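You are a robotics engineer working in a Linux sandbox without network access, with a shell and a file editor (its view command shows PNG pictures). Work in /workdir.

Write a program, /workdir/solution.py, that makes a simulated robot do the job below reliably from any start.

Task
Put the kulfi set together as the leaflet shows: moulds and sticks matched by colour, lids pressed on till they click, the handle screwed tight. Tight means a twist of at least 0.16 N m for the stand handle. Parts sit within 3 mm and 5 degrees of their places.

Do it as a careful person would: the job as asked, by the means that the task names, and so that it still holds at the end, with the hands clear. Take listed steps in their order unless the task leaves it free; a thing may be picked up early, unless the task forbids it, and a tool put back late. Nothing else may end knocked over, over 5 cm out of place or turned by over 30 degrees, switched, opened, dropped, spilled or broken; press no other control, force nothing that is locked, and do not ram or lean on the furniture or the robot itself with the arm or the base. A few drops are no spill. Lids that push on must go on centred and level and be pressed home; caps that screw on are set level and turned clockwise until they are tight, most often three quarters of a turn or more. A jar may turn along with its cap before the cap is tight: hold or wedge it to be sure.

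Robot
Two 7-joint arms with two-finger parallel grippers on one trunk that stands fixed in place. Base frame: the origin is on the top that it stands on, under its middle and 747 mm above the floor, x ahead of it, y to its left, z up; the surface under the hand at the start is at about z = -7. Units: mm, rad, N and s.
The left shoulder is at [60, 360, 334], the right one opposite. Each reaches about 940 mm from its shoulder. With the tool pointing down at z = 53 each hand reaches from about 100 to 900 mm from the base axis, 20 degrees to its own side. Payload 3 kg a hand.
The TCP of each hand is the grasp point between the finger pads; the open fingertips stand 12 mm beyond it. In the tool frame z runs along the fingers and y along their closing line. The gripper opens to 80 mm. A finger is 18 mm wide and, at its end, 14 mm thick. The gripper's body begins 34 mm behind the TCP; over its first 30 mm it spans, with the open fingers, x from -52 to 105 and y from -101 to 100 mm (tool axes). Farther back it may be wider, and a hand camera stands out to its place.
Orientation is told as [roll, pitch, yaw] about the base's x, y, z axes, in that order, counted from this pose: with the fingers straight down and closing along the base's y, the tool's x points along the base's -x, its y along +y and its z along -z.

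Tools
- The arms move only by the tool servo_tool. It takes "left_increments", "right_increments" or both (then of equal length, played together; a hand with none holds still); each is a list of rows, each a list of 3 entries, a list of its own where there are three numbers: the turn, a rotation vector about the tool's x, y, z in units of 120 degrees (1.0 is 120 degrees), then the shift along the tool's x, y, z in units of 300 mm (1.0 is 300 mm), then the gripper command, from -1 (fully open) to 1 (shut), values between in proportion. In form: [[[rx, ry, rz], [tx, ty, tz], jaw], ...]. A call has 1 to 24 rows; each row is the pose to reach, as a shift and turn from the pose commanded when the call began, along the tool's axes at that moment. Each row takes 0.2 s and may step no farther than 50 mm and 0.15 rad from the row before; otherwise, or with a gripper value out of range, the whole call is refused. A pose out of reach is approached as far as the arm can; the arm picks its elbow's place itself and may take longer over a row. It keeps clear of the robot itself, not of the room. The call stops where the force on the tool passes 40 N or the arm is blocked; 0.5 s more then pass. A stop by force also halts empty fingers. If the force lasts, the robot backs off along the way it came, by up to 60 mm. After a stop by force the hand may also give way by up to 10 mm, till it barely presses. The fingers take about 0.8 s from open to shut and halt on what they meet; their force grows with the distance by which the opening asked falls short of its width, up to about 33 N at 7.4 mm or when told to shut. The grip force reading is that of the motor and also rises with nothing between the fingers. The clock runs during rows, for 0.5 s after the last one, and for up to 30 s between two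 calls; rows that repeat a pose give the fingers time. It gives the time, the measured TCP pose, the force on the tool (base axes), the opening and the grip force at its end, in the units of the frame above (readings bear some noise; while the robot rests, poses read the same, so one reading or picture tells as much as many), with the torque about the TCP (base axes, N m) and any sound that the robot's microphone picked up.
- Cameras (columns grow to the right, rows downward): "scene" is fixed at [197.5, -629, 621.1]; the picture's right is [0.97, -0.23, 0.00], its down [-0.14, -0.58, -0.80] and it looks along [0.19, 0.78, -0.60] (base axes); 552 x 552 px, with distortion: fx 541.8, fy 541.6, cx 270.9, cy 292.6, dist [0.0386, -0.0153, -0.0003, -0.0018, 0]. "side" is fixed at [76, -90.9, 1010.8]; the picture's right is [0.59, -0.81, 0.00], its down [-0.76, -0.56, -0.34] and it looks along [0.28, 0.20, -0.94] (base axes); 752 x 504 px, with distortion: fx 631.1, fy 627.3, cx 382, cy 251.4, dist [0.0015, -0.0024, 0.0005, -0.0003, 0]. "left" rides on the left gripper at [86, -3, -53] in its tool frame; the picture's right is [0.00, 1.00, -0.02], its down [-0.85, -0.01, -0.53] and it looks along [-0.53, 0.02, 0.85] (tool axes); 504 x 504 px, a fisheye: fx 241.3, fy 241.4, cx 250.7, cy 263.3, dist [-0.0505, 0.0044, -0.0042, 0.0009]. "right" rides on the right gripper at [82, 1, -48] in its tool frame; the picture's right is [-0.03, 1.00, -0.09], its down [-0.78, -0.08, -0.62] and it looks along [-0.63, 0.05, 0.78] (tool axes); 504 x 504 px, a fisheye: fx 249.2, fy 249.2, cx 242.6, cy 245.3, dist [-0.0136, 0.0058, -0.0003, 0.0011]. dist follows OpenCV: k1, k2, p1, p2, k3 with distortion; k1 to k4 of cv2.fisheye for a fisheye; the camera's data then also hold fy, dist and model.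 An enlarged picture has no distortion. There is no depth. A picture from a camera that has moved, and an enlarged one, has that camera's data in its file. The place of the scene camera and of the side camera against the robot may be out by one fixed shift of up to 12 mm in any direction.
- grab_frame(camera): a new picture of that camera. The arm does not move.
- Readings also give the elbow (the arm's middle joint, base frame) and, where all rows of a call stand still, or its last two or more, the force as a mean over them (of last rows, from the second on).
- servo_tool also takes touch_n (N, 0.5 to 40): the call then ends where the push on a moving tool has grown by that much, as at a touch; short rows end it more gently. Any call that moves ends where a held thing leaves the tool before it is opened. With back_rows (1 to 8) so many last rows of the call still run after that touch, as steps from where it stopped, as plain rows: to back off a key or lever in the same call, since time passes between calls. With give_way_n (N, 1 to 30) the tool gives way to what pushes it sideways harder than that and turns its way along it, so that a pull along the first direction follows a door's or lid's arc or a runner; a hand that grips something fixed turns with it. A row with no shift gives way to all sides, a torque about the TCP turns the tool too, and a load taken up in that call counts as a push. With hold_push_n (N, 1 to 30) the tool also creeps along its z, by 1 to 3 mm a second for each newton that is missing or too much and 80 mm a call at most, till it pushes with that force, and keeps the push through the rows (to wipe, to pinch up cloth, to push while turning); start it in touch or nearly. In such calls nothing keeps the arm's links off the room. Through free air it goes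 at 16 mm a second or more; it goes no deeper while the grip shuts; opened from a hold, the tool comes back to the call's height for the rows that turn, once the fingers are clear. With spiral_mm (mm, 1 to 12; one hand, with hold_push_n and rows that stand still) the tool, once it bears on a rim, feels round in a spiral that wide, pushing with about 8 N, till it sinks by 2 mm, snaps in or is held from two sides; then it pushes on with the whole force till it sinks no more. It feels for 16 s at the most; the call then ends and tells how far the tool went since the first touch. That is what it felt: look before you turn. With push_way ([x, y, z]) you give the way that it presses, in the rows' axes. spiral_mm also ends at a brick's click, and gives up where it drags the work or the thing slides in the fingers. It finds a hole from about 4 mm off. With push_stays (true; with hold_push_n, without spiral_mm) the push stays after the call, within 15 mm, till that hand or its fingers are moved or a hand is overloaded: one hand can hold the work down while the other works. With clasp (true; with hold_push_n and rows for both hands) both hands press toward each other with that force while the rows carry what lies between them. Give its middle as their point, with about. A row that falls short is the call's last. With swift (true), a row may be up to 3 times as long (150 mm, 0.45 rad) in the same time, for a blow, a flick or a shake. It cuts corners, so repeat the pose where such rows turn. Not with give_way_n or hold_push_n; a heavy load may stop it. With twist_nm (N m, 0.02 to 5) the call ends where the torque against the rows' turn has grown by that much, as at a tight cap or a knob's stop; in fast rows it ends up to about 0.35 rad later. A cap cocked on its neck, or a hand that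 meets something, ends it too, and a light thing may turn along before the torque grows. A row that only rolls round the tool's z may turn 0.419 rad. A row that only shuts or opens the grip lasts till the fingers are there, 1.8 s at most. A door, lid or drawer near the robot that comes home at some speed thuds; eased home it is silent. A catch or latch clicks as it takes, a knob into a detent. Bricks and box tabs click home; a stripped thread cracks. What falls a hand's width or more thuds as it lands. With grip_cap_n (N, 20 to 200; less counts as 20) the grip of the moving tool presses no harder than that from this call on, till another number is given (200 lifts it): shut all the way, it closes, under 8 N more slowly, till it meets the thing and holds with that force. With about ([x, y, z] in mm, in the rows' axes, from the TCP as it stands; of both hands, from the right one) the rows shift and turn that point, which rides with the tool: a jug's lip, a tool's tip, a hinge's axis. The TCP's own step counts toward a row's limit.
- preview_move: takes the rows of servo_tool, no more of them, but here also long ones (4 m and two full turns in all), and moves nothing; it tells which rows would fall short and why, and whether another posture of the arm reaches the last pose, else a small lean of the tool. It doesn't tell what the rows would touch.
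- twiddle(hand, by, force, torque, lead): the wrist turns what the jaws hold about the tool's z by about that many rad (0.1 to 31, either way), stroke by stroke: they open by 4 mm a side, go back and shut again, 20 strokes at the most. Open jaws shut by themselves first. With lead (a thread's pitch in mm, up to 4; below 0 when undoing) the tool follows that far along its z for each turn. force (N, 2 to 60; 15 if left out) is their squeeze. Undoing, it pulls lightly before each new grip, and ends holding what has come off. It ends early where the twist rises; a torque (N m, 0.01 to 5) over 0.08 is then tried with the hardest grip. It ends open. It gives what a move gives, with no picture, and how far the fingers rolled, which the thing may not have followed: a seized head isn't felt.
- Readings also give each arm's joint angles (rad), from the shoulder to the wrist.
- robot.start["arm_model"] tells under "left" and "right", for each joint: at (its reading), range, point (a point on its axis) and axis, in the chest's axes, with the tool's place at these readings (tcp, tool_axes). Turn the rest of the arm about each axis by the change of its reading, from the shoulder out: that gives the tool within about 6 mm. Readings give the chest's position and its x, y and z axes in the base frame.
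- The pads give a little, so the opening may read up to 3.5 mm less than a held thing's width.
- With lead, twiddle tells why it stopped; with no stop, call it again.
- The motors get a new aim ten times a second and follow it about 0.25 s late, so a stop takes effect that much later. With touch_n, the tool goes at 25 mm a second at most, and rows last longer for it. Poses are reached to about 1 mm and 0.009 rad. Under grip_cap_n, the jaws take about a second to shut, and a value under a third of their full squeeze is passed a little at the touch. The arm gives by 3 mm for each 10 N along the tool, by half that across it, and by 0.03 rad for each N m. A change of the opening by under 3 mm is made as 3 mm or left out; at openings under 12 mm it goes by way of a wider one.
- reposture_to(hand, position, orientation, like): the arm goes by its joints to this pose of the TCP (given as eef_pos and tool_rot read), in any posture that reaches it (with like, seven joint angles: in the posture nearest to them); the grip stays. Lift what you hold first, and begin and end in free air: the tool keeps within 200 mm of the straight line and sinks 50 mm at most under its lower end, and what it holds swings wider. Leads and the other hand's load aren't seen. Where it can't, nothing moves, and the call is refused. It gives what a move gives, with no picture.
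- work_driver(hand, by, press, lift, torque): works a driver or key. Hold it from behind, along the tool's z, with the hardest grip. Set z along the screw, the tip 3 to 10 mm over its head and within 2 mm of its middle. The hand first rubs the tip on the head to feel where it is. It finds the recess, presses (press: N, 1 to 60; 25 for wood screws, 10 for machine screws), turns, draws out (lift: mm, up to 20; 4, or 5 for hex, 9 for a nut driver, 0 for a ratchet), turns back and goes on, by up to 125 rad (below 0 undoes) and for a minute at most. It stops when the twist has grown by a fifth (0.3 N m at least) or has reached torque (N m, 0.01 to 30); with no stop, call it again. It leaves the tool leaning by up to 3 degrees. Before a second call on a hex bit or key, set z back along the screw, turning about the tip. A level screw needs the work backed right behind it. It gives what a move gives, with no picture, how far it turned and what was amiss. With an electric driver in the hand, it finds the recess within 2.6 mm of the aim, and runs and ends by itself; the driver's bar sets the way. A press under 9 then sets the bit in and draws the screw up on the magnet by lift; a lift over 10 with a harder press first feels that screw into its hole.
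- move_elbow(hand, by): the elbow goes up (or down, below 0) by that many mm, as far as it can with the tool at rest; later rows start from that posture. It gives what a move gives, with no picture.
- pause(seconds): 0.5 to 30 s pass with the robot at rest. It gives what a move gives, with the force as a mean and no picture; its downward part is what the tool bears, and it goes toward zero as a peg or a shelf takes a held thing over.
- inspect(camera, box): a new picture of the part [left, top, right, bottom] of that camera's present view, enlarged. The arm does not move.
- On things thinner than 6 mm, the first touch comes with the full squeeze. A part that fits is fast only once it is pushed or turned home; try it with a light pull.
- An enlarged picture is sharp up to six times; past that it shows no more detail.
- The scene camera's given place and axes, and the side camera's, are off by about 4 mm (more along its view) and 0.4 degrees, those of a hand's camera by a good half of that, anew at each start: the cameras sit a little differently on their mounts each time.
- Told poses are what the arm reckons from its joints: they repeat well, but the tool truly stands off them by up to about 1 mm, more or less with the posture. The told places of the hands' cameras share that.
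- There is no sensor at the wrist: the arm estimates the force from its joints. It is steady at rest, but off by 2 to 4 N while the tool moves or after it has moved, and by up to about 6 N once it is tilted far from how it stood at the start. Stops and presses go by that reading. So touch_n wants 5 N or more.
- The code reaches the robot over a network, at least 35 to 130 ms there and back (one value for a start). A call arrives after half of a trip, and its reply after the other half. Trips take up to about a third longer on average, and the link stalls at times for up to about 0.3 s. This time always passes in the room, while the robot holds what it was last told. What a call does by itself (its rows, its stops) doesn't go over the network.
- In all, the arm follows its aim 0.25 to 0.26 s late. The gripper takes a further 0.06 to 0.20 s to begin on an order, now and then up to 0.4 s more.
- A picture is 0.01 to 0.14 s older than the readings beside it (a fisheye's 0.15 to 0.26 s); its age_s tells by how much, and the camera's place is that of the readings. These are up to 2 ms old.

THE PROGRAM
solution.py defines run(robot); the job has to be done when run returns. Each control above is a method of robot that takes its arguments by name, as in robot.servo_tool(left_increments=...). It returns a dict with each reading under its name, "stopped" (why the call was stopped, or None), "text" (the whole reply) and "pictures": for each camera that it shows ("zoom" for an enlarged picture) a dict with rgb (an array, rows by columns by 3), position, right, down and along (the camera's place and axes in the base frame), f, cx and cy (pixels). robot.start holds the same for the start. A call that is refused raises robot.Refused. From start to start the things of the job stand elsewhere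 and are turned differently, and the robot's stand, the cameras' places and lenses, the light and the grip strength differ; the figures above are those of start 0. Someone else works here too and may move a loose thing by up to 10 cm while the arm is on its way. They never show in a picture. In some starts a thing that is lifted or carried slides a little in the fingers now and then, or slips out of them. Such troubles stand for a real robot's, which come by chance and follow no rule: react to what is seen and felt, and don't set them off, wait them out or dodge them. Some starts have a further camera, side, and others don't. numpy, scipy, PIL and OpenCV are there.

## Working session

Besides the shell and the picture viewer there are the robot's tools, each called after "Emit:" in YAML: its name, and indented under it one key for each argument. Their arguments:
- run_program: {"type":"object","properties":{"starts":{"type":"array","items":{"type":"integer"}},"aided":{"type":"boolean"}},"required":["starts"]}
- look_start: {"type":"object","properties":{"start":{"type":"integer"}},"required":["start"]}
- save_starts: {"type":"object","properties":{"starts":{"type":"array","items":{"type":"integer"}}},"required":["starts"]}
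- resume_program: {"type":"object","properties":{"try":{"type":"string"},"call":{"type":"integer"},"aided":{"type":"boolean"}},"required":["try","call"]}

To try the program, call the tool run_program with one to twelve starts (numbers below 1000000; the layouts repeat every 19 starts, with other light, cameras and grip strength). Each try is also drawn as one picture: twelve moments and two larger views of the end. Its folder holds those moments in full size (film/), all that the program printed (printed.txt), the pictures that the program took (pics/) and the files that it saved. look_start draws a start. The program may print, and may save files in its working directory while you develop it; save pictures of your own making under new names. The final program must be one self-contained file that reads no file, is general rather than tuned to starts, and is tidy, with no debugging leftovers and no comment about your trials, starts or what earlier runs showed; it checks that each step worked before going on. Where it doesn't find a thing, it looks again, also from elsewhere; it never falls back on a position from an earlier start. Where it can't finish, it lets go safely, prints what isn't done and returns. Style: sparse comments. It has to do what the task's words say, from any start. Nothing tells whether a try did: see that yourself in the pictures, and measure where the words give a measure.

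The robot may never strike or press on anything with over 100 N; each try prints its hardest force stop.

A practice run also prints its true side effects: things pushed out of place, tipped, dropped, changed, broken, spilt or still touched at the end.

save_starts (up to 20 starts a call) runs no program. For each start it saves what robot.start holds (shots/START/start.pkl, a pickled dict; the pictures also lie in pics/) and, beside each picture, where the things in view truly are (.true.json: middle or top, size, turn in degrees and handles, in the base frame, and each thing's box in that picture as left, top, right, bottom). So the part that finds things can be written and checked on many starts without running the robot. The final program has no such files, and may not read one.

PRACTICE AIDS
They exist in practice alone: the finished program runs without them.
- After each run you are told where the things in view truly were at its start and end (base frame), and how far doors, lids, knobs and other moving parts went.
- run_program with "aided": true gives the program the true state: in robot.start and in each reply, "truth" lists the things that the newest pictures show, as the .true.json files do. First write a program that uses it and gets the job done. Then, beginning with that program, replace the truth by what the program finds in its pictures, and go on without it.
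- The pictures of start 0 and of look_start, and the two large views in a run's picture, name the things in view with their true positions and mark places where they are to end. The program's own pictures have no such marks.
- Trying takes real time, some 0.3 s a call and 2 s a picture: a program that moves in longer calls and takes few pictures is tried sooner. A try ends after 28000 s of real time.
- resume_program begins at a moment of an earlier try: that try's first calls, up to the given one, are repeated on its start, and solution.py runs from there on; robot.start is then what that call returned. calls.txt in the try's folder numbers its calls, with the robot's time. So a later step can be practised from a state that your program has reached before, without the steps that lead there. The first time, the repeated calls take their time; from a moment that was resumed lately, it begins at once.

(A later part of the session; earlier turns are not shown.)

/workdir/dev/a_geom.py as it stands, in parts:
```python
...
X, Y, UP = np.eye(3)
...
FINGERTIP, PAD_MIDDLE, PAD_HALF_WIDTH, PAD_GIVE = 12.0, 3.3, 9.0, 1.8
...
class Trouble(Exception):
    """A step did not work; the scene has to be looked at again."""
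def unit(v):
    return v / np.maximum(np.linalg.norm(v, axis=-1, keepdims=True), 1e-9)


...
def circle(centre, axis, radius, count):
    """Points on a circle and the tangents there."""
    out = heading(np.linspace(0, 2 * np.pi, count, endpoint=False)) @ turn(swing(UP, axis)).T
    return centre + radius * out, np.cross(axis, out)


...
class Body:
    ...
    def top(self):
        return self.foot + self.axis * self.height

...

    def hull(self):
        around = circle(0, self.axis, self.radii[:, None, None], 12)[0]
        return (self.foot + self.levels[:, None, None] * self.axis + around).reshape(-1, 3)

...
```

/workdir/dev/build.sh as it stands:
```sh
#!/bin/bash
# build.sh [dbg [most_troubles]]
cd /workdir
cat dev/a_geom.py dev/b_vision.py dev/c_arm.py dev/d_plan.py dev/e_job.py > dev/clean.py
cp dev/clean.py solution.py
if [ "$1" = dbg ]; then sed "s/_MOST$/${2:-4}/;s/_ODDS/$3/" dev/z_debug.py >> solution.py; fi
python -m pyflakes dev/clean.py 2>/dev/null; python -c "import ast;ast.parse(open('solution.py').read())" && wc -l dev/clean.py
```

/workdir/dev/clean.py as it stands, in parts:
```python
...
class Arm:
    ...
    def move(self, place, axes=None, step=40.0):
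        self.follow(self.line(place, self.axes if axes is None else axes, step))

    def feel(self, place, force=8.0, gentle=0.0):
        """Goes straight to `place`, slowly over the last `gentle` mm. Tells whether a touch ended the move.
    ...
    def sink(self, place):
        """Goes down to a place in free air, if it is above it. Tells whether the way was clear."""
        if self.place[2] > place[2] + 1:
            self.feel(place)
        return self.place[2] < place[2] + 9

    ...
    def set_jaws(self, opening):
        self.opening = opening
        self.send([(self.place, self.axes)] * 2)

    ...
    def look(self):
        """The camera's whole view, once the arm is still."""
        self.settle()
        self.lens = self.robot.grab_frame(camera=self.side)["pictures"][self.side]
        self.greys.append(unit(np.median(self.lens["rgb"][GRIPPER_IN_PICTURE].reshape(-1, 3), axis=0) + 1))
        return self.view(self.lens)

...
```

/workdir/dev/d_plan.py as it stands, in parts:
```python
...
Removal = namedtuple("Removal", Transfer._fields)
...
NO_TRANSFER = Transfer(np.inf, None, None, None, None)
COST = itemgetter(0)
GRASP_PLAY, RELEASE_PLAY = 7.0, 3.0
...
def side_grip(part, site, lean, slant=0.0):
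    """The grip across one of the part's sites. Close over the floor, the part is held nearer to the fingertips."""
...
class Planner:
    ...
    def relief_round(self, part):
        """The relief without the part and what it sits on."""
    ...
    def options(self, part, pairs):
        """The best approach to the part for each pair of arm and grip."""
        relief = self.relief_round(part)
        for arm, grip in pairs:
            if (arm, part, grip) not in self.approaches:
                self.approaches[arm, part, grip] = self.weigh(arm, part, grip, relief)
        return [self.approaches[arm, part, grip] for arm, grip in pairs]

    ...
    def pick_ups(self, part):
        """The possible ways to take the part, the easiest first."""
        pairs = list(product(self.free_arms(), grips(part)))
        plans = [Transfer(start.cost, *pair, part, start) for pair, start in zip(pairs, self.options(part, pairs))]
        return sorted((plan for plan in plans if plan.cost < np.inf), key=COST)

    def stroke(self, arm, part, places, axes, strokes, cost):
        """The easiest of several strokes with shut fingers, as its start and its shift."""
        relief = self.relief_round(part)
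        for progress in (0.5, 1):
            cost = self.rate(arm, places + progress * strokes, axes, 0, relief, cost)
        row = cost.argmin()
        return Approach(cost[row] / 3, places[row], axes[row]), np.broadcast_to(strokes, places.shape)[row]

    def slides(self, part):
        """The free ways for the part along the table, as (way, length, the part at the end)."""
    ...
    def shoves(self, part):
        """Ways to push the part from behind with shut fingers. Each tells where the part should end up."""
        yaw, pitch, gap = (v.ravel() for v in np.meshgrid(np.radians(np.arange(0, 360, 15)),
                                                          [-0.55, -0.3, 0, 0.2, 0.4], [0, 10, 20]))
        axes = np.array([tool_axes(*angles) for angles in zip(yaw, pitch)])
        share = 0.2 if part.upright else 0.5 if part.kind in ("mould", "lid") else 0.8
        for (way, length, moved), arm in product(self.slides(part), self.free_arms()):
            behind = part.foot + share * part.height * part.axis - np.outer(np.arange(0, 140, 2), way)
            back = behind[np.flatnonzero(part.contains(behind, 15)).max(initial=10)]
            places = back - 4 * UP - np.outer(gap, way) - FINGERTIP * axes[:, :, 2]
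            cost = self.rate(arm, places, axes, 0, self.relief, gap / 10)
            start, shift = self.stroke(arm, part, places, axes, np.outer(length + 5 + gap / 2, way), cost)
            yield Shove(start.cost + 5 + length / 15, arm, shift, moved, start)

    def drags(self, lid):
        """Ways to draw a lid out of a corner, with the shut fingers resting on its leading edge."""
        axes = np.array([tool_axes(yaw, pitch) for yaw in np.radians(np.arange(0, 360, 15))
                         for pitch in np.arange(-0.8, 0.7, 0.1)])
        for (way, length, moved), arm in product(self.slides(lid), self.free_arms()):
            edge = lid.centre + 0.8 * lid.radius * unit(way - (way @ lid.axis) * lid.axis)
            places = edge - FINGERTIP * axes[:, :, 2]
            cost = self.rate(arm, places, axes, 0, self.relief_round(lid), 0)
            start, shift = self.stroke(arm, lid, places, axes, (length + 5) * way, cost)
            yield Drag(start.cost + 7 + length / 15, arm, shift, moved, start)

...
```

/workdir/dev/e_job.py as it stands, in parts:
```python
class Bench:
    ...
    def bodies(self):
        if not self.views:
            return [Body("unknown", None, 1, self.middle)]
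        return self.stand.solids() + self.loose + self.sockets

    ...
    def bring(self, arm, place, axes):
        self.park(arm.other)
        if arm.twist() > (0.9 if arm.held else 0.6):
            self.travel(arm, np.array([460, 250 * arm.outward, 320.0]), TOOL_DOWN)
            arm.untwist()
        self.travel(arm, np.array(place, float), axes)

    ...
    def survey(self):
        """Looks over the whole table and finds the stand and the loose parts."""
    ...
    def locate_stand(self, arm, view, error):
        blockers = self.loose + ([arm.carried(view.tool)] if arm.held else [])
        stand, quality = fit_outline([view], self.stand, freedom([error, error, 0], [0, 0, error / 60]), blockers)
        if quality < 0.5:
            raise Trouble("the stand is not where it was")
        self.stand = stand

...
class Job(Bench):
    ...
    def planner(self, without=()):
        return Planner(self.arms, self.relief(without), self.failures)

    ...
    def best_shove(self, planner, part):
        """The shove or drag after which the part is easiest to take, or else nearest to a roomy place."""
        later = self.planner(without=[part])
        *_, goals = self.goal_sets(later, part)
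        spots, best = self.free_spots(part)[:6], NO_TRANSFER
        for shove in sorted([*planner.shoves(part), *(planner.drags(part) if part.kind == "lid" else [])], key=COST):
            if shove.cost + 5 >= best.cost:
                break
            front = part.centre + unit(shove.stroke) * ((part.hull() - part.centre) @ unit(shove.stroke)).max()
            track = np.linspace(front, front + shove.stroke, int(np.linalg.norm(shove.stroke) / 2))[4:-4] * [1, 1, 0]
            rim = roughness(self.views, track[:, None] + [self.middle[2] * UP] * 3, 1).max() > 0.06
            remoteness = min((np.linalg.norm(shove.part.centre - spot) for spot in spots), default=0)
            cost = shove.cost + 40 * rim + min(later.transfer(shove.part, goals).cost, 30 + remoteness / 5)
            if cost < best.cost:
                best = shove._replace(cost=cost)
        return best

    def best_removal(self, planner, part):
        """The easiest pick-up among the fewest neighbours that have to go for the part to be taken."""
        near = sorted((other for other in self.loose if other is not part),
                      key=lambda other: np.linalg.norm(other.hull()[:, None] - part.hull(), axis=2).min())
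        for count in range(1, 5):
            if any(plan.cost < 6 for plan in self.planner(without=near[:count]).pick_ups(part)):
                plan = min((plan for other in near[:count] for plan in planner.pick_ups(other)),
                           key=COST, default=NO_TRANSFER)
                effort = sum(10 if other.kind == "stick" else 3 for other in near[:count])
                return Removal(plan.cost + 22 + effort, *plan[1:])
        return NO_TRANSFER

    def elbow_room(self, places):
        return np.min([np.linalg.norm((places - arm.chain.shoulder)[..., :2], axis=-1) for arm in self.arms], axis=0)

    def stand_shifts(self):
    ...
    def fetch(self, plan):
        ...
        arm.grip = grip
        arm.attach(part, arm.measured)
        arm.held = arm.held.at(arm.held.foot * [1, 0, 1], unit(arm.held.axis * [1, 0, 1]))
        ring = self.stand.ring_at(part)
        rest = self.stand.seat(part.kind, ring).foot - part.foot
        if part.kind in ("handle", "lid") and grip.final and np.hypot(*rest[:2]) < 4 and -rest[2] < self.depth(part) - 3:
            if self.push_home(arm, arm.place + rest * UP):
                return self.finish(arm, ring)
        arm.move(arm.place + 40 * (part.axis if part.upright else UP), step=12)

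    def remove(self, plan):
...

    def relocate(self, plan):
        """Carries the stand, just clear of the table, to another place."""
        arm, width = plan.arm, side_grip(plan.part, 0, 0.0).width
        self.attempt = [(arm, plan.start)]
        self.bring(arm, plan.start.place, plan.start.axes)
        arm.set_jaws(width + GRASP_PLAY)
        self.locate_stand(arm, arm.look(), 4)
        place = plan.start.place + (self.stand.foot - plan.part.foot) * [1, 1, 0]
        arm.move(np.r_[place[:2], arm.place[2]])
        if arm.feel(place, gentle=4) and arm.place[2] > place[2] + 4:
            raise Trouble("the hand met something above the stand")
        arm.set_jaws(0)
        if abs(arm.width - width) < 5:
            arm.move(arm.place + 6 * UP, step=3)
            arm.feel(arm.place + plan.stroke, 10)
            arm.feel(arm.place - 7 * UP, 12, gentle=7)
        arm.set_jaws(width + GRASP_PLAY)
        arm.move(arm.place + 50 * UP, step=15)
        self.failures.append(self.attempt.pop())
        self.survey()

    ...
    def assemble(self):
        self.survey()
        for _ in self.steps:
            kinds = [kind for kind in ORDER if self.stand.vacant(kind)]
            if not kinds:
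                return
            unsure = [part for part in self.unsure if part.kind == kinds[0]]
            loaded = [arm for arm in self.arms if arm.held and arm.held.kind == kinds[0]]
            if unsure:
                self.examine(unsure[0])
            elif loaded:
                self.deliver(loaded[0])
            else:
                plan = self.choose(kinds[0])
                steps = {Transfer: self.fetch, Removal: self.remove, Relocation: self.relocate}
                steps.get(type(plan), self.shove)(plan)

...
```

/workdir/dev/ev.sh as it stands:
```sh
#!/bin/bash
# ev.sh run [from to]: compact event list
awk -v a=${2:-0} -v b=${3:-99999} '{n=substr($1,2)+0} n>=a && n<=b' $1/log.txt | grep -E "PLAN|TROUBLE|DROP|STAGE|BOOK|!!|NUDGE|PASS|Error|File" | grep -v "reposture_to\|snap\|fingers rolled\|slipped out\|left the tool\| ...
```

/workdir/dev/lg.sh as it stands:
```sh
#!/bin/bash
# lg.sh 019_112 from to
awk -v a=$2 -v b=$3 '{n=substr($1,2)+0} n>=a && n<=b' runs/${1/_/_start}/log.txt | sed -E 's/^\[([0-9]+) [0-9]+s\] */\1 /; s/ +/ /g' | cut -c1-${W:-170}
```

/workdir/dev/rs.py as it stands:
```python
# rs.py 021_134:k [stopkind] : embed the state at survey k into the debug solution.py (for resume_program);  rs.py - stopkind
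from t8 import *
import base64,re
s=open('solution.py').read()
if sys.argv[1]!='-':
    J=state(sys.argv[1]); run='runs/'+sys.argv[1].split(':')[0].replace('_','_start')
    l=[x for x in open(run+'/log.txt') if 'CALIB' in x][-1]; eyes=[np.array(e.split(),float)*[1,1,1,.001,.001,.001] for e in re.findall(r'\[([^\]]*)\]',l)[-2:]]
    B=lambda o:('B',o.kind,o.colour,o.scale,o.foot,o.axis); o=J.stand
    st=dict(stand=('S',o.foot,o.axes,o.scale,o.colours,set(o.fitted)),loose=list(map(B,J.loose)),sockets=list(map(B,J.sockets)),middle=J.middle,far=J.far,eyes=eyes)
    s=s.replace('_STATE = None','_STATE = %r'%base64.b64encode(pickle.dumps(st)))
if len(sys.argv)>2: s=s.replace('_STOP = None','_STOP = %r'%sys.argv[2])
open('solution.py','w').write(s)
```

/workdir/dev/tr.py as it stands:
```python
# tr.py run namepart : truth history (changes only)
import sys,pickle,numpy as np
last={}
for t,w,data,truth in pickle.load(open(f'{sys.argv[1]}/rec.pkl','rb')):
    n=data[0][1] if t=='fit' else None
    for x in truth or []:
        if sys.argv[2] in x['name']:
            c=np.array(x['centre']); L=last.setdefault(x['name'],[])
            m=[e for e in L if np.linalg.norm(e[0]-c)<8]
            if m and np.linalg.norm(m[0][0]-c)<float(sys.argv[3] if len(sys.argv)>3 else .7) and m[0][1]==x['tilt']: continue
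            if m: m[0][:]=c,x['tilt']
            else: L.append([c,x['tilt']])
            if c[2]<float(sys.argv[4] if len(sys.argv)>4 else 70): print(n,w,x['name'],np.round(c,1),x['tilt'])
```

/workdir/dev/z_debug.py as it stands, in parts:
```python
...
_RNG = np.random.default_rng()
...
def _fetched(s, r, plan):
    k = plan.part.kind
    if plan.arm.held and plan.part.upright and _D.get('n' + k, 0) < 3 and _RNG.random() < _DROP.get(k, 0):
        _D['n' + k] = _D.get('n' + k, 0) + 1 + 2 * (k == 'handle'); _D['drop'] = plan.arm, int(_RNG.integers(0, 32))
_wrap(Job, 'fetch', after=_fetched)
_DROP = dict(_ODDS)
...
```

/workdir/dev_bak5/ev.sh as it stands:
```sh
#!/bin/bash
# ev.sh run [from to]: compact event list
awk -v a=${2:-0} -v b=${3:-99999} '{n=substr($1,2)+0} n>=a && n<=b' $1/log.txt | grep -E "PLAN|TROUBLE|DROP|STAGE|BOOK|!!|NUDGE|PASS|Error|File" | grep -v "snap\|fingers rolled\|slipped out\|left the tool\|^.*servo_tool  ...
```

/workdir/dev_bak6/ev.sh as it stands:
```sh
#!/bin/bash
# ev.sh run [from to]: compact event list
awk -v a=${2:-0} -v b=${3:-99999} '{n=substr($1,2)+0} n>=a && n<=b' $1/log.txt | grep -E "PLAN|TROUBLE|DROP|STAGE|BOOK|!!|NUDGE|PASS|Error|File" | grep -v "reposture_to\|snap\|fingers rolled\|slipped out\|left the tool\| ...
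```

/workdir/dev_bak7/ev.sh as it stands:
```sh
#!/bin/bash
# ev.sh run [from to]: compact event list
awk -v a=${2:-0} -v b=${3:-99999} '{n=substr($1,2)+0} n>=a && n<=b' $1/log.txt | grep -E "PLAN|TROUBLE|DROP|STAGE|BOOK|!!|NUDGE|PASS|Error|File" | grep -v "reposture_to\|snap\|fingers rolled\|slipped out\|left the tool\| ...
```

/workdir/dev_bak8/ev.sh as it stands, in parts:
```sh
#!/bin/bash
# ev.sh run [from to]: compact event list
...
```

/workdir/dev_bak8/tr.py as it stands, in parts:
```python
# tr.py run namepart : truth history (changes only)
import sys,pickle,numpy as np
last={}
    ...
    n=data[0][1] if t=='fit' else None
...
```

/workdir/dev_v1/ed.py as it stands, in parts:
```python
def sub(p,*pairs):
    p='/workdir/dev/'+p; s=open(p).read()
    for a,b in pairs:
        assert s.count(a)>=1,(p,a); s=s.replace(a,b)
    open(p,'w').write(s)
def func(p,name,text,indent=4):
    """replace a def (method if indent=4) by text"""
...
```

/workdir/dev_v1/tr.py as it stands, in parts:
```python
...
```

```bash
cd /workdir && cat > /tmp/e4.py <<'E'
import sys; sys.path.insert(0,'/workdir/dev')
from ed import *
sub('a_geom.py',('''    def hull(self):
        around = circle(0, self.axis, self.radii[:, None, None], 12)[0]''','''    def hull(self, count=12):
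        around = circle(0, self.axis, self.radii[:, None, None], count)[0]'''))
func('e_job.py','relocate','')
func('e_job.py','shove','''
    def rearrange(self, plan):
        """Moves something along the table, and looks where it has got to."""
        arm = plan.arm
        self.failures.append((arm, plan.start))
        self.bring(arm, plan.start.place, plan.start.axes)
        {Shove: self.shove, Drag: self.drag, Relocation: self.carry_stand}[type(plan)](arm, plan)
        arm.move(arm.place + 50 * UP, step=15)
        self.survey()

    def shove(self, arm, plan):
        arm.set_jaws(0)
        if arm.feel(plan.start.place, 6, gentle=9):
            if arm.place[2] > plan.start.place[2] + 6:
                raise Trouble(f"the hand met something beside the {plan.part}")
            arm.move(arm.place + 1.5 * UP)
        arm.feel(arm.place + plan.stroke, 6)
        arm.move(arm.place - 3 * unit(plan.stroke))

    def drag(self, arm, plan):
        """The fingers feel for the lid again after each short pull, because one that leans sinks under them."""
        arm.set_jaws(0)
        lowest = plan.part.hull()[:, 2].min() + FINGERTIP + 3
        if not arm.sink(plan.start.place + 40 * UP):
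            raise Trouble(f"the hand met something above the {plan.part}")
        for pull in (5, 5, 5, np.linalg.norm(plan.stroke) - 15):
            arm.feel(np.r_[arm.place[:2], min(lowest, arm.place[2] - 1)], 6, gentle=35)
            arm.feel(arm.place + pull * unit(plan.stroke) - UP, 9)

    def carry_stand(self, arm, plan):
        """Carries the stand, just clear of the table, to another place."""
        width = side_grip(plan.part, 0, 0.0).width
        arm.set_jaws(width + GRASP_PLAY)
        self.locate_stand(arm, arm.look(), 4)
        place = plan.start.place + (self.stand.foot - plan.part.foot) * [1, 1, 0]
        arm.move(np.r_[place[:2], arm.place[2]])
        if arm.feel(place, gentle=4) and arm.place[2] > place[2] + 4:
            raise Trouble("the hand met something above the stand")
        arm.set_jaws(0)
        if abs(arm.width - width) < 5:
            arm.move(arm.place + 6 * UP, step=3)
            arm.feel(arm.place + plan.stroke, 10)
            arm.feel(arm.place - 7 * UP, 12, gentle=7)
        arm.set_jaws(width + GRASP_PLAY)
''')
func('e_job.py','best_removal','''
    def best_removal(self, planner, part):
        """The easiest pick-up among the fewest neighbours that have to go for the fingers to get at the part."""
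        near = sorted((other for other in self.loose if other is not part),
                      key=lambda other: np.linalg.norm(other.hull()[:, None] - part.hull(), axis=2).min())
        for count in range(1, 5):
            later = self.planner(without=near[:count])
            if (any(plan.cost < 6 for plan in later.pick_ups(part))
                    or any(plan.start.cost < 2.5 for plan in later.drags(part))):
                plan = min((plan for other in near[:count] for plan in planner.pick_ups(other)),
                           key=COST, default=NO_TRANSFER)
                effort = sum(7 if other.kind == "stick" else 3 for other in near[:count])
                return Removal(plan.cost + 22 + effort, *plan[1:])
        return NO_TRANSFER
''')
sub('e_job.py',('''*(planner.drags(part) if part.kind == "lid" else [])]''','''*planner.drags(part)]'''),
('''                steps = {Transfer: self.fetch, Removal: self.remove, Relocation: self.relocate}
                steps.get(type(plan), self.shove)(plan)''','''                {Transfer: self.fetch, Removal: self.remove}.get(type(plan), self.rearrange)(plan)'''),
('''        arm.move(arm.place + 40 * (part.axis if part.upright else UP), step=12)
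''','''        self.lift(arm, part)

    def lift(self, arm, part):
        """Raises a part, having drawn it out from under whatever it could catch on."""
        hull = part.hull(48)
        for body in self.bodies():
            away = min((hull - body.centre) * [1, 1, 0], key=np.linalg.norm)
            missing = body.radius + 3 - np.linalg.norm(away)
            if missing > 0 and body.upright and body.top[2] > hull[:, 2].max() + 5:
                arm.feel(arm.place + min(missing + 1, 15) * unit(away) + UP)
        arm.move(arm.place + 40 * (part.axis if part.upright else UP), step=12)
'''))
sub('d_plan.py',('''    def drags(self, lid):
        """Ways to draw a lid out of a corner, with the shut fingers resting on its leading edge."""
''','''    def drags(self, part):
        """Ways to draw a lid out of a corner, with the shut fingers resting on its leading edge."""
        if part.kind != "lid":
            return
'''),('self.slides(lid)','self.slides(part)'),('lid.centre + 0.8 * lid.radius * unit(way - (way @ lid.axis) * lid.axis)','part.centre + 0.8 * part.radius * unit(way - (way @ part.axis) * part.axis)'),('self.relief_round(lid)','self.relief_round(part)'),('self.stroke(arm, lid,','self.stroke(arm, part,'))
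sub('z_debug.py',('''_D.get('n' + k, 0) < 3 and''','''_D.get('n' + k, 0) < _DROP.get('most', 3) and'''),('''int(_RNG.integers(0, 32))''','''int(_RNG.integers(*_DROP.get('rows', (0, 32))))'''))
E
python /tmp/e4.py && dev/build.sh dbg 25 "lid=.6,most=4,rows=(4,30)" && python dev/rs.py - stick
```

```text
1981 dev/clean.py
```

Emit:
run_program:
  starts: [140,141,142,143,144,145,146,147]
  aided: true

```text
start 140: the program ran to its end; ended at 3228 s after 1809 calls; force stops 0; side effects: none; picture: runs/024_start140/film.png
truly, at the start (base frame, mm): kulfi stand middle [386.0, 187.0, 43.0], turned -101.0 degrees; yellow kulfi mould middle [391.0, 540.0, 46.0], turned 178.0 degrees; yellow kulfi stick middle [455.0, -30.0, 63.0], turned -92.0 degrees; green kulfi mould middle [373.0, 349.0, 46.0], turned 119.0 degrees; green kulfi stick middle [450.0, -121.0, 63.0], turned -92.0 degrees; pink kulfi mould middle [417.0, 451.0, 46.0], turned -107.0 degrees; pink kulfi stick middle [456.0, 15.0, 63.0], turned -92.0 degrees; yellow kulfi mould middle [293.0, 344.0, 46.0], turned -110.0 degrees; yellow kulfi stick middle [449.0, -166.0, 63.0], turned -92.0 degrees; green kulfi mould middle [309.0, 412.0, 46.0], turned -69.0 degrees; green kulfi stick middle [447.0, -213.0, 63.0], turned -92.0 degrees; pink kulfi mould middle [317.0, 552.0, 46.0], turned -89.0 degrees; pink kulfi stick middle [453.0, -74.0, 63.0], turned -92.0 degrees; stand handle middle [460.0, 393.0, 51.0], turned -85.0 degrees; mould lid middle [390.0, -85.0, 11.0], turned -65.0 degrees; mould lid middle [252.0, 4.0, 11.0], turned -39.0 degrees
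truly, at the end (base frame, mm): kulfi stand middle [386.0, 187.0, 43.0], turned -104.0 degrees; yellow kulfi mould middle [370.0, 123.0, 50.0], turned 87.0 degrees; yellow kulfi stick middle [455.0, -30.0, 63.0], turned -92.0 degrees; green kulfi mould middle [337.0, 234.0, 50.0], turned 68.0 degrees; green kulfi stick middle [450.0, -121.0, 63.0], turned -92.0 degrees; pink kulfi mould middle [449.0, 206.0, 50.0], turned -144.0 degrees; pink kulfi stick middle [456.0, 15.0, 63.0], turned -92.0 degrees; yellow kulfi mould middle [401.0, 252.0, 50.0], turned -87.0 degrees; yellow kulfi stick middle [449.0, -166.0, 63.0], turned -92.0 degrees; green kulfi mould middle [434.0, 140.0, 50.0], turned -168.0 degrees; green kulfi stick middle [447.0, -213.0, 63.0], turned -92.0 degrees; pink kulfi mould middle [322.0, 169.0, 50.0], turned 152.0 degrees; pink kulfi stick middle [453.0, -74.0, 63.0], turned -92.0 degrees; stand handle middle [386.0, 187.0, 125.0], turned 158.0 degrees; mould lid middle [260.0, -86.0, 11.0], turned -179.0 degrees; mould lid middle [433.0, 181.0, 97.0], turned 135.0 degrees
Not done: white lid, white lid, white lid, pink stick, yellow stick, green stick, pink stick, yellow stick, green stick.
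calls 1809 time 3228.4

start 141: the program ran to its end; ended at 1923 s after 1114 calls; force stops 0; side effects: the hand isn't clear of kulfi handle; picture: runs/024_start141/film.png
truly, at the start (base frame, mm): kulfi stand middle [338.0, 164.0, 43.0], turned -103.0 degrees; yellow kulfi mould middle [372.0, 440.0, 46.0], turned -113.0 degrees; yellow kulfi stick middle [458.0, -45.0, 63.0], turned -89.0 degrees; green kulfi mould middle [304.0, 569.0, 46.0], turned 165.0 degrees; green kulfi stick middle [456.0, -135.0, 63.0], turned -89.0 degrees; pink kulfi mould middle [430.0, 520.0, 46.0], turned -21.0 degrees; pink kulfi stick middle [456.0, 0.0, 63.0], turned -89.0 degrees; yellow kulfi mould middle [305.0, 467.0, 46.0], turned 15.0 degrees; yellow kulfi stick middle [459.0, -182.0, 63.0], turned -89.0 degrees; green kulfi mould middle [360.0, 351.0, 46.0], turned 44.0 degrees; green kulfi stick middle [460.0, -227.0, 63.0], turned -89.0 degrees; pink kulfi mould middle [264.0, 362.0, 46.0], turned 76.0 degrees; pink kulfi stick middle [457.0, -89.0, 63.0], turned -89.0 degrees; stand handle middle [456.0, 379.0, 51.0], turned 148.0 degrees; mould lid middle [360.0, -95.0, 11.0], turned 160.0 degrees; mould lid middle [250.0, -32.0, 11.0], turned -68.0 degrees
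truly, at the end (base frame, mm): kulfi stand middle [337.0, 164.0, 43.0], turned -103.0 degrees; yellow kulfi mould middle [322.0, 99.0, 50.0], turned 91.0 degrees; yellow kulfi stick middle [455.0, -44.0, 63.0], turned -89.0 degrees; green kulfi mould middle [384.0, 119.0, 50.0], turned 38.0 degrees; green kulfi stick middle [456.0, -135.0, 63.0], turned -89.0 degrees; pink kulfi mould middle [401.0, 184.0, 50.0], turned -73.0 degrees; pink kulfi stick middle [456.0, 0.0, 63.0], turned -90.0 degrees; yellow kulfi mould middle [352.0, 229.0, 50.0], turned 8.0 degrees; yellow kulfi stick middle [458.0, -181.0, 63.0], turned -89.0 degrees; green kulfi mould middle [288.0, 209.0, 50.0], turned -40.0 degrees; green kulfi stick middle [458.0, -227.0, 63.0], turned -89.0 degrees; pink kulfi mould middle [273.0, 145.0, 50.0], turned -15.0 degrees; pink kulfi stick middle [457.0, -89.0, 63.0], turned -89.0 degrees; stand handle middle [337.0, 164.0, 125.0], turned 101.0 degrees; mould lid middle [288.0, 209.0, 94.0], turned -120.0 degrees; mould lid middle [401.0, 184.0, 94.0], turned -75.0 degrees
stopped early as asked
calls 1114 time 1922.5

start 142: the program ran to its end; ended at 2101 s after 1140 calls; force stops 0; side effects: none; picture: runs/024_start142/film.png
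truly, at the start (base frame, mm): kulfi stand middle [363.0, 182.0, 43.0], turned -85.0 degrees; yellow kulfi mould middle [400.0, 576.0, 46.0], turned 39.0 degrees; yellow kulfi stick middle [443.0, -37.0, 63.0], turned -88.0 degrees; green kulfi mould middle [272.0, 498.0, 46.0], turned -31.0 degrees; green kulfi stick middle [449.0, -127.0, 63.0], turned -88.0 degrees; pink kulfi mould middle [303.0, 571.0, 46.0], turned -135.0 degrees; pink kulfi stick middle [442.0, 7.0, 63.0], turned -88.0 degrees; yellow kulfi mould middle [284.0, 383.0, 46.0], turned 90.0 degrees; yellow kulfi stick middle [448.0, -171.0, 63.0], turned -88.0 degrees; green kulfi mould middle [373.0, 458.0, 46.0], turned 114.0 degrees; green kulfi stick middle [452.0, -217.0, 63.0], turned -88.0 degrees; pink kulfi mould middle [367.0, 389.0, 46.0], turned -138.0 degrees; pink kulfi stick middle [446.0, -80.0, 63.0], turned -88.0 degrees; stand handle middle [471.0, 406.0, 51.0], turned -96.0 degrees; mould lid middle [350.0, -121.0, 12.0], turned -9.0 degrees; mould lid middle [243.0, -5.0, 12.0], turned 104.0 degrees
truly, at the end (base frame, mm): kulfi stand middle [363.0, 183.0, 43.0], turned -86.0 degrees; yellow kulfi mould middle [366.0, 119.0, 50.0], turned -29.0 degrees; yellow kulfi stick middle [445.0, -37.0, 63.0], turned -88.0 degrees; green kulfi mould middle [304.0, 212.0, 50.0], turned -67.0 degrees; green kulfi stick middle [449.0, -127.0, 63.0], turned -88.0 degrees; pink kulfi mould middle [308.0, 147.0, 50.0], turned 8.0 degrees; pink kulfi stick middle [443.0, 9.0, 63.0], turned -88.0 degrees; yellow kulfi mould middle [358.0, 248.0, 50.0], turned 104.0 degrees; yellow kulfi stick middle [449.0, -172.0, 63.0], turned -88.0 degrees; green kulfi mould middle [421.0, 155.0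, 50.0], turned 91.0 degrees; green kulfi stick middle [450.0, -216.0, 63.0], turned -88.0 degrees; pink kulfi mould middle [416.0, 219.0, 50.0], turned -69.0 degrees; pink kulfi stick middle [446.0, -80.0, 63.0], turned -88.0 degrees; stand handle middle [363.0, 183.0, 124.0], turned -48.0 degrees; mould lid middle [416.0, 219.0, 94.0], turned 30.0 degrees; mould lid middle [358.0, 248.0, 94.0], turned 102.0 degrees
stopped early as asked
calls 1140 time 2100.3

start 143: the program ran to its end; ended at 2349 s after 1330 calls; force stops 0; side effects: the hand isn't clear of kulfi handle; picture: runs/024_start143/film.png
truly, at the start (base frame, mm): kulfi stand middle [319.0, 206.0, 42.0], turned -100.0 degrees; yellow kulfi mould middle [218.0, 426.0, 45.0], turned -51.0 degrees; yellow kulfi stick middle [461.0, 3.0, 63.0], turned -88.0 degrees; green kulfi mould middle [240.0, 594.0, 45.0], turned 37.0 degrees; green kulfi stick middle [464.0, -92.0, 63.0], turned -88.0 degrees; pink kulfi mould middle [310.0, 519.0, 45.0], turned 117.0 degrees; pink kulfi stick middle [459.0, 50.0, 63.0], turned -88.0 degrees; yellow kulfi mould middle [297.0, 449.0, 45.0], turned -11.0 degrees; yellow kulfi stick middle [466.0, -139.0, 63.0], turned -88.0 degrees; green kulfi mould middle [219.0, 529.0, 45.0], turned 75.0 degrees; green kulfi stick middle [468.0, -186.0, 63.0], turned -88.0 degrees; pink kulfi mould middle [326.0, 592.0, 45.0], turned -72.0 degrees; pink kulfi stick middle [462.0, -44.0, 63.0], turned -88.0 degrees; stand handle middle [411.0, 473.0, 50.0], turned -106.0 degrees; mould lid middle [329.0, -63.0, 9.0], turned 37.0 degrees; mould lid middle [239.0, 2.0, 9.0], turned 152.0 degrees
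truly, at the end (base frame, mm): kulfi stand middle [319.0, 206.0, 42.0], turned -100.0 degrees; yellow kulfi mould middle [307.0, 137.0, 49.0], turned -139.0 degrees; yellow kulfi stick middle [461.0, 3.0, 63.0], turned -88.0 degrees; green kulfi mould middle [371.0, 162.0, 49.0], turned -98.0 degrees; green kulfi stick middle [464.0, -91.0, 63.0], turned -88.0 degrees; pink kulfi mould middle [255.0, 182.0, 49.0], turned -37.0 degrees; pink kulfi stick middle [459.0, 51.0, 63.0], turned -88.0 degrees; yellow kulfi mould middle [330.0, 273.0, 49.0], turned 48.0 degrees; yellow kulfi stick middle [466.0, -139.0, 63.0], turned -88.0 degrees; green kulfi mould middle [266.0, 251.0, 49.0], turned 32.0 degrees; green kulfi stick middle [468.0, -186.0, 63.0], turned -88.0 degrees; pink kulfi mould middle [383.0, 229.0, 49.0], turned -131.0 degrees; pink kulfi stick middle [463.0, -44.0, 63.0], turned -88.0 degrees; stand handle middle [319.0, 206.0, 127.0], turned -99.0 degrees; mould lid middle [307.0, 137.0, 95.0], turned -141.0 degrees; mould lid middle [266.0, 251.0, 95.0], turned -169.0 degrees
stopped early as asked
calls 1330 time 2348.5

start 144: the program ran to its end; ended at 2403 s after 1374 calls; force stops 0; side effects: none; picture: runs/024_start144/film.png
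truly, at the start (base frame, mm): kulfi stand middle [353.0, 92.0, 41.0], turned -71.0 degrees; yellow kulfi mould middle [311.0, 350.0, 44.0], turned 109.0 degrees; yellow kulfi stick middle [436.0, -124.0, 61.0], turned -93.0 degrees; green kulfi mould middle [338.0, 292.0, 44.0], turned -8.0 degrees; green kulfi stick middle [432.0, -216.0, 61.0], turned -93.0 degrees; pink kulfi mould middle [251.0, 297.0, 44.0], turned -101.0 degrees; pink kulfi stick middle [438.0, -79.0, 61.0], turned -93.0 degrees; yellow kulfi mould middle [226.0, 379.0, 44.0], turned -25.0 degrees; yellow kulfi stick middle [430.0, -262.0, 61.0], turned -93.0 degrees; green kulfi mould middle [378.0, 443.0, 44.0], turned -98.0 degrees; green kulfi stick middle [428.0, -308.0, 61.0], turned -93.0 degrees; pink kulfi mould middle [255.0, 487.0, 44.0], turned 119.0 degrees; pink kulfi stick middle [434.0, -170.0, 61.0], turned -93.0 degrees; stand handle middle [458.0, 304.0, 49.0], turned -171.0 degrees; mould lid middle [356.0, -162.0, 9.0], turned -167.0 degrees; mould lid middle [234.0, -90.0, 9.0], turned 134.0 degrees
truly, at the end (base frame, mm): kulfi stand middle [353.0, 94.0, 41.0], turned -72.0 degrees; yellow kulfi mould middle [332.0, 157.0, 48.0], turned 169.0 degrees; yellow kulfi stick middle [436.0, -125.0, 61.0], turned -93.0 degrees; green kulfi mould middle [288.0, 107.0, 48.0], turned -121.0 degrees; green kulfi stick middle [432.0, -216.0, 61.0], turned -93.0 degrees; pink kulfi mould middle [397.0, 143.0, 48.0], turned 11.0 degrees; pink kulfi stick middle [438.0, -79.0, 61.0], turned -93.0 degrees; yellow kulfi mould middle [374.0, 31.0, 48.0], turned -76.0 degrees; yellow kulfi stick middle [430.0, -262.0, 61.0], turned -93.0 degrees; green kulfi mould middle [418.0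, 80.0, 48.0], turned -83.0 degrees; green kulfi stick middle [428.0, -308.0, 61.0], turned -93.0 degrees; pink kulfi mould middle [308.0, 44.0, 48.0], turned 7.0 degrees; pink kulfi stick middle [434.0, -170.0, 61.0], turned -93.0 degrees; stand handle middle [353.0, 94.0, 123.0], turned -47.0 degrees; mould lid middle [288.0, 107.0, 93.0], turned -38.0 degrees; mould lid middle [418.0, 80.0, 93.0], turned 158.0 degrees
stopped early as asked
calls 1374 time 2402.2

start 145: the program ran to its end; ended at 1829 s after 1092 calls; force stops 0; side effects: none; picture: runs/024_start145/film.png
truly, at the start (base frame, mm): kulfi stand middle [386.0, 130.0, 34.0], turned -89.0 degrees; yellow kulfi mould middle [371.0, -29.0, 37.0], turned 92.0 degrees; yellow kulfi stick middle [539.0, 465.0, 52.0], turned -100.0 degrees; green kulfi mould middle [368.0, -218.0, 37.0], turned 99.0 degrees; green kulfi stick middle [525.0, 385.0, 52.0], turned -100.0 degrees; pink kulfi mould middle [276.0, -210.0, 37.0], turned 48.0 degrees; pink kulfi stick middle [546.0, 506.0, 52.0], turned -100.0 degrees; yellow kulfi mould middle [289.0, -37.0, 37.0], turned -145.0 degrees; yellow kulfi stick middle [519.0, 344.0, 52.0], turned -100.0 degrees; green kulfi mould middle [345.0, -136.0, 37.0], turned -163.0 degrees; green kulfi stick middle [512.0, 304.0, 52.0], turned -100.0 degrees; pink kulfi mould middle [283.0, -136.0, 37.0], turned -43.0 degrees; pink kulfi stick middle [533.0, 424.0, 52.0], turned -100.0 degrees; stand handle middle [432.0, -182.0, 42.0], turned -148.0 degrees; mould lid middle [439.0, 401.0, 5.0], turned -38.0 degrees; mould lid middle [377.0, 519.0, 5.0], turned -109.0 degrees
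truly, at the end (base frame, mm): kulfi stand middle [386.0, 129.0, 34.0], turned -93.0 degrees; yellow kulfi mould middle [389.0, 189.0, 40.0], turned 92.0 degrees; yellow kulfi stick middle [539.0, 466.0, 52.0], turned -100.0 degrees; green kulfi mould middle [336.0, 161.0, 40.0], turned -163.0 degrees; green kulfi stick middle [526.0, 385.0, 52.0], turned -100.0 degrees; pink kulfi mould middle [439.0, 157.0, 40.0], turned 175.0 degrees; pink kulfi stick middle [546.0, 506.0, 52.0], turned -100.0 degrees; yellow kulfi mould middle [383.0, 69.0, 40.0], turned 140.0 degrees; yellow kulfi stick middle [519.0, 343.0, 52.0], turned -100.0 degrees; green kulfi mould middle [436.0, 96.0, 40.0], turned 168.0 degrees; green kulfi stick middle [512.0, 304.0, 52.0], turned -100.0 degrees; pink kulfi mould middle [333.0, 101.0, 40.0], turned 76.0 degrees; pink kulfi stick middle [533.0, 424.0, 52.0], turned -100.0 degrees; stand handle middle [386.0, 129.0, 107.0], turned -164.0 degrees; mould lid middle [436.0, 96.0, 80.0], turned -101.0 degrees; mould lid middle [336.0, 161.0, 80.0], turned -1.0 degrees
stopped early as asked
calls 1092 time 1828.1

start 146: the program ran to its end; ended at 1544 s after 874 calls; force stops 0; side effects: none; picture: runs/024_start146/film.png
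truly, at the start (base frame, mm): kulfi stand middle [313.0, 197.0, 39.0], turned -79.0 degrees; yellow kulfi mould middle [312.0, 465.0, 42.0], turned 65.0 degrees; yellow kulfi stick middle [459.0, -6.0, 60.0], turned -85.0 degrees; green kulfi mould middle [233.0, 471.0, 42.0], turned 11.0 degrees; green kulfi stick middle [468.0, -99.0, 60.0], turned -85.0 degrees; pink kulfi mould middle [214.0, 390.0, 42.0], turned -171.0 degrees; pink kulfi stick middle [454.0, 41.0, 60.0], turned -85.0 degrees; yellow kulfi mould middle [303.0, 389.0, 42.0], turned -49.0 degrees; yellow kulfi stick middle [472.0, -146.0, 60.0], turned -85.0 degrees; green kulfi mould middle [217.0, 572.0, 42.0], turned -19.0 degrees; green kulfi stick middle [477.0, -193.0, 60.0], turned -85.0 degrees; pink kulfi mould middle [284.0, 564.0, 42.0], turned 116.0 degrees; pink kulfi stick middle [463.0, -53.0, 60.0], turned -85.0 degrees; stand handle middle [411.0, 466.0, 48.0], turned 132.0 degrees; mould lid middle [379.0, -77.0, 7.0], turned 51.0 degrees; mould lid middle [252.0, 15.0, 7.0], turned -73.0 degrees
truly, at the end (base frame, mm): kulfi stand middle [313.0, 197.0, 39.0], turned -79.0 degrees; yellow kulfi mould middle [326.0, 130.0, 47.0], turned -3.0 degrees; yellow kulfi stick middle [459.0, -6.0, 60.0], turned -85.0 degrees; green kulfi mould middle [72.0, 113.0, 12.0], turned 53.0 degrees; green kulfi stick middle [468.0, -99.0, 60.0], turned -85.0 degrees; pink kulfi mould middle [263.0, 152.0, 47.0], turned 99.0 degrees; pink kulfi stick middle [454.0, 41.0, 60.0], turned -85.0 degrees; yellow kulfi mould middle [301.0, 263.0, 47.0], turned 18.0 degrees; yellow kulfi stick middle [472.0, -146.0, 60.0], turned -85.0 degrees; green kulfi mould middle [377.0, 175.0, 47.0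], turned -65.0 degrees; green kulfi stick middle [476.0, -193.0, 60.0], turned -85.0 degrees; pink kulfi mould middle [364.0, 241.0, 47.0], turned 71.0 degrees; pink kulfi stick middle [463.0, -53.0, 60.0], turned -85.0 degrees; stand handle middle [313.0, 197.0, 124.0], turned -48.0 degrees; mould lid middle [379.0, -77.0, 7.0], turned 51.0 degrees; mould lid middle [252.0, 15.0, 7.0], turned -73.0 degrees
Not done: green mould, white lid, white lid, white lid, white lid, white lid, white lid, pink stick, yellow stick, green stick, pink stick, yellow stick, green stick.
calls 874 time 1544.3

start 147: the program ran to its end; ended at 4953 s after 2791 calls; force stops 0; side effects: none; picture: runs/024_start147/film.png
truly, at the start (base frame, mm): kulfi stand middle [305.0, 163.0, 38.0], turned -81.0 degrees; yellow kulfi mould middle [360.0, 347.0, 41.0], turned -11.0 degrees; yellow kulfi stick middle [439.0, -12.0, 56.0], turned -79.0 degrees; green kulfi mould middle [302.0, 520.0, 41.0], turned 154.0 degrees; green kulfi stick middle [453.0, -93.0, 56.0], turned -79.0 degrees; pink kulfi mould middle [267.0, 353.0, 41.0], turned 146.0 degrees; pink kulfi stick middle [430.0, 28.0, 56.0], turned -79.0 degrees; yellow kulfi mould middle [264.0, 428.0, 41.0], turned 137.0 degrees; yellow kulfi stick middle [461.0, -132.0, 56.0], turned -79.0 degrees; green kulfi mould middle [396.0, 510.0, 41.0], turned 99.0 degrees; green kulfi stick middle [467.0, -174.0, 56.0], turned -79.0 degrees; pink kulfi mould middle [368.0, 432.0, 41.0], turned 157.0 degrees; pink kulfi stick middle [445.0, -53.0, 56.0], turned -79.0 degrees; stand handle middle [455.0, 366.0, 46.0], turned -133.0 degrees; mould lid middle [366.0, -86.0, 9.0], turned -90.0 degrees; mould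 lid middle [263.0, -38.0, 9.0], turned -95.0 degrees
truly, at the end (base frame, mm): kulfi stand middle [302.0, 163.0, 38.0], turned -87.0 degrees; yellow kulfi mould middle [305.0, 103.0, 44.0], turned -58.0 degrees; yellow kulfi stick middle [439.0, -12.0, 56.0], turned -79.0 degrees; green kulfi mould middle [249.0, 191.0, 44.0], turned 85.0 degrees; green kulfi stick middle [453.0, -93.0, 56.0], turned -79.0 degrees; pink kulfi mould middle [251.0, 130.0, 44.0], turned -20.0 degrees; pink kulfi stick middle [431.0, 29.0, 56.0], turned -80.0 degrees; yellow kulfi mould middle [298.0, 223.0, 44.0], turned 135.0 degrees; yellow kulfi stick middle [461.0, -132.0, 56.0], turned -80.0 degrees; green kulfi mould middle [355.0, 136.0, 44.0], turned 23.0 degrees; green kulfi stick middle [468.0, -174.0, 56.0], turned -79.0 degrees; pink kulfi mould middle [352.0, 196.0, 44.0], turned 124.0 degrees; pink kulfi stick middle [446.0, -52.0, 56.0], turned -79.0 degrees; stand handle middle [302.0, 163.0, 112.0], turned 57.0 degrees; mould lid middle [307.0, 187.0, 68.0], turned 51.0 degrees; mould lid middle [365.0, 166.0, 69.0], turned 150.0 degrees
Not done: white lid, white lid, pink stick, yellow stick, green stick, pink stick, yellow stick, green stick.
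calls 2791 time 4953.1
```

```bash
cd /workdir; dev/ev.sh runs/024_start146 330 | head -30; echo; dev/ev.sh runs/024_start140 400 | head -70
```

```text
341 BOOK yellow-mould home
341 PLAN pink-mould [213 388 -2] left lean48 cost4.7/1.3
374 BOOK pink-mould home
374 PLAN green-mould [232 469 -2] left lean36 cost10.0/0.7
397 STAGE green-mould [192 84 -4]
406 PLAN green-mould [191 85 -7] right lean0 cost4.7/0.0
418 TROUBLE the green-mould is not where it was
475 BOOK green-mould loose [-211 -19 5] tilt84
475 PLAN green-mould [ 20 129 6] az0.10 right SHOVE[-44 -3 0 ] cost112.3/2.8
566 TROUBLE no further mould is to be seen

414 BOOK pink-mould home
414 PLAN green-mould [307 411 1] left lean36 cost3.9/0.6
450 BOOK green-mould home
450 PLAN yellow-mould [291 343 1] left lean36 cost3.8/0.6
483 BOOK yellow-mould home
483 PLAN white-lid [249 2 1] right lean0 cost0.4/0.0
505 DROP white-lid [251 3 215 ]
562 BOOK white-lid loose [-14 -27 22] tilt179
562 PLAN white-lid [260 -73 1] left lean0 cost0.5/0.0
597 BOOK white-lid home
597 PLAN white-lid [354 -21 1] right lean0 cost0.5/0.0
625 DROP white-lid [401 251 215]
631 TROUBLE the yellow-mould is not where it was
687 BOOK white-lid loose [-13 -27 22 ] tilt179
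707 BOOK white-lid loose [0 1 1] tilt0 
707 PLAN white-lid [ 333 -164 1] left lean0 cost0.6/0.1
735 TROUBLE the yellow-mould is not where it was
788 BOOK white-lid loose [0 0 1 ] tilt0 
808 BOOK white-lid loose [-13 -28 22 ] tilt179
832 BOOK white-lid home
832 PLAN white-lid [387 -88 1] right lean0 cost1.8/1.3
851 DROP white-lid [388 -85 63]
909 BOOK white-lid loose [0 0 1 ] tilt0 
930 BOOK white-lid loose [-13 -28 22] tilt179
954 BOOK white-lid loose [ 22 -205 -83] tilt0
954 PLAN white-lid [ 257 -216 1] left lean0 cost3.3/0.8
987 TROUBLE the yellow-mould is not where it was
1041 BOOK white-lid loose [-14 -29 21] tilt179
1061 BOOK white-lid loose [-0 -0 0] tilt0 
1077 TROUBLE the yellow-mould is not where it was
1130 BOOK white-lid loose [-14 -28 22 ] tilt179
1150 BOOK white-lid loose [-0 0 1 ] tilt0 
1161 STAGE white-lid [226 16 -0]
1170 PLAN white-lid [226 16 1 ] right lean0 cost1.9/0.0
1191 DROP white-lid [225 15 66]
1249 BOOK white-lid loose [-13 -28 21] tilt179
1269 BOOK white-lid loose [0 0 1] tilt0 
1299 BOOK white-lid loose [-142 -107 -83] tilt0 
1299 PLAN white-lid [225 16 1] right lean0 cost2.8/0.0
1336 BOOK white-lid home
1336 PLAN white-lid [389 -85 1] right lean0 cost5.2/1.5
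1363 TROUBLE the yellow-mould is not where it was
1418 BOOK white-lid loose [-13 -28 21] tilt179
1438 BOOK white-lid loose [ 0 -0 1] tilt0 
1454 TROUBLE the yellow-mould is not where it was
1507 BOOK white-lid loose [-13 -28 22 ] tilt179
1527 BOOK white-lid loose [ 0 -0 1] tilt0 
1543 TROUBLE the yellow-mould is not where it was
1597 BOOK white-lid loose [-13 -28 21] tilt179
1617 BOOK white-lid loose [0 0 1] tilt0 
1645 STAGE white-lid [222 -59 -0]
1653 PLAN white-lid [221 -59 1] left lean0 cost7.6/0.0
1685 TROUBLE the yellow-mould is not where it was
1739 BOOK white-lid loose [-14 -27 21] tilt179
1759 BOOK white-lid loose [-0 0 0] tilt0 
1792 TROUBLE the yellow-mould is not where it was
1795 STAGE white-lid [260 -85 -0]
```

```bash
cd /workdir && dev/lg.sh 024_146 390 420 | cut -c1-200; python dev/tr.py runs/024_start146 "green kulfi mould" 2>/dev/null | tail -8 | cut -c1-200; echo; dev/ev.sh runs/024_start147 440 | head -60
```

```text
397 fit locate_held green mould q0.82 d[0.2 0. 0.7] tilt0.3/0.3 err[ 0.4 -0.5 -0.5] tt0
397 STAGE green mould [192. 84.5 -4.2] q [-0.08, -0.45, 0.95, 2.74, 0.85, 1.33, 0.36]
401 fit locate_held green mould q0.90 d[-0. 0. 0.] tilt0.0/0.4 err[ 0.3 -0.5 -1.1] tt0
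403 feel 6 touch left over [0.3 0.5 4.8] F [-0.2 -1.4 -0.2]
406 PLAN green mould [191.9 85.5 -7.3] az1.00 right lean0 w47.0 cost4.7/0.0 cpu1
418 fit locate green mould q0.01 d[ 0. -0.3 -0.1] tilt0.0/0.0
418 TROUBLE the green mould is not where it was
5 spot_stand green kulfi mould [233. 471.  42.] 0
5 spot_stand green kulfi mould [217. 572.  42.] 0
307 locate_stand green kulfi mould [377. 175.  47.] 0
401 locate_held green kulfi mould [191.  85.  67.] 0
418 locate green kulfi mould [ 94. 119.  12.] 85
491 spot_stand green kulfi mould [ 72. 113.  12.] 85

471 BOOK yellow-mould home
471 PLAN white-lid [261 -38 1] right lean0 cost0.4/0.0
493 DROP white-lid [263 -37 195]
553 TROUBLE what looked like the white-lid is something else
629 PLAN white-lid [362 -85 1] right lean0 cost0.6/0.0
646 DROP white-lid [365 -85 196]
726 PLAN white-lid [334 -29 1] right lean0 cost0.6/0.0
743 DROP white-lid [335 -27 196]
847 TROUBLE what looked like the white-lid is something else
947 BOOK white-lid loose [ 34 -120 -75 ] tilt0 
947 PLAN white-lid [ 343 -154 1] right lean0 cost0.8/0.1
987 BOOK white-lid home
987 PLAN white-lid [338 -17 0] right lean0 cost1.1/0.2
1025 PLAN white-lid [ 274 -129 1] left lean0 cost1.2/0.0
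1049 DROP white-lid [ 277 -126 195]
1149 BOOK white-lid loose [ 20 25 -29] tilt104 
1173 BOOK white-lid loose [ 18 -47 -60] tilt161 
1173 PLAN white-lid [ 271 -216 1] left lean0 cost2.0/0.8
1243 TROUBLE the white-lid does not go in
1344 TROUBLE what looked like the white-lid is something else
1440 BOOK white-lid loose [ 18 -46 -60] tilt161 
1464 BOOK white-lid home
1464 PLAN DRAG white-lid [317 23 14] az-1.00 left SHOVE[ -7 -34 0 ] cost12.2/0.5
1580 TROUBLE what looked like the white-lid is something else
1676 BOOK white-lid loose [ 9 -87 -52] tilt74 
1676 PLAN white-lid [346 32 0] right SHOVE[43 12 0 ] cost10.3/0.8
1785 TROUBLE what looked like the white-lid is something else
1842 BOOK white-lid loose [ 44 -71 -54] tilt151 
1866 BOOK white-lid loose [-0 -1 0] tilt0 
1886 TROUBLE what looked like the white-lid is something else
1986 BOOK white-lid loose [ 43 -68 -54] tilt150 
1986 PLAN white-lid [348 33 21] az-0.87 left lean199 cost2.3/2.3
2032 STAGE white-lid [276 -21 -0]
2041 PLAN white-lid [275 -20 4] right lean0 cost1.9/0.0
2077 BOOK white-lid home
2077 TROUBLE no further lid is to be seen
2181 BOOK white-lid loose [ 13 -0 -54] tilt97 
2181 TROUBLE no lid can be reached
2257 TROUBLE no further lid is to be seen
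2354 TROUBLE what looked like the white-lid is something else
2534 TROUBLE no further lid is to be seen
```

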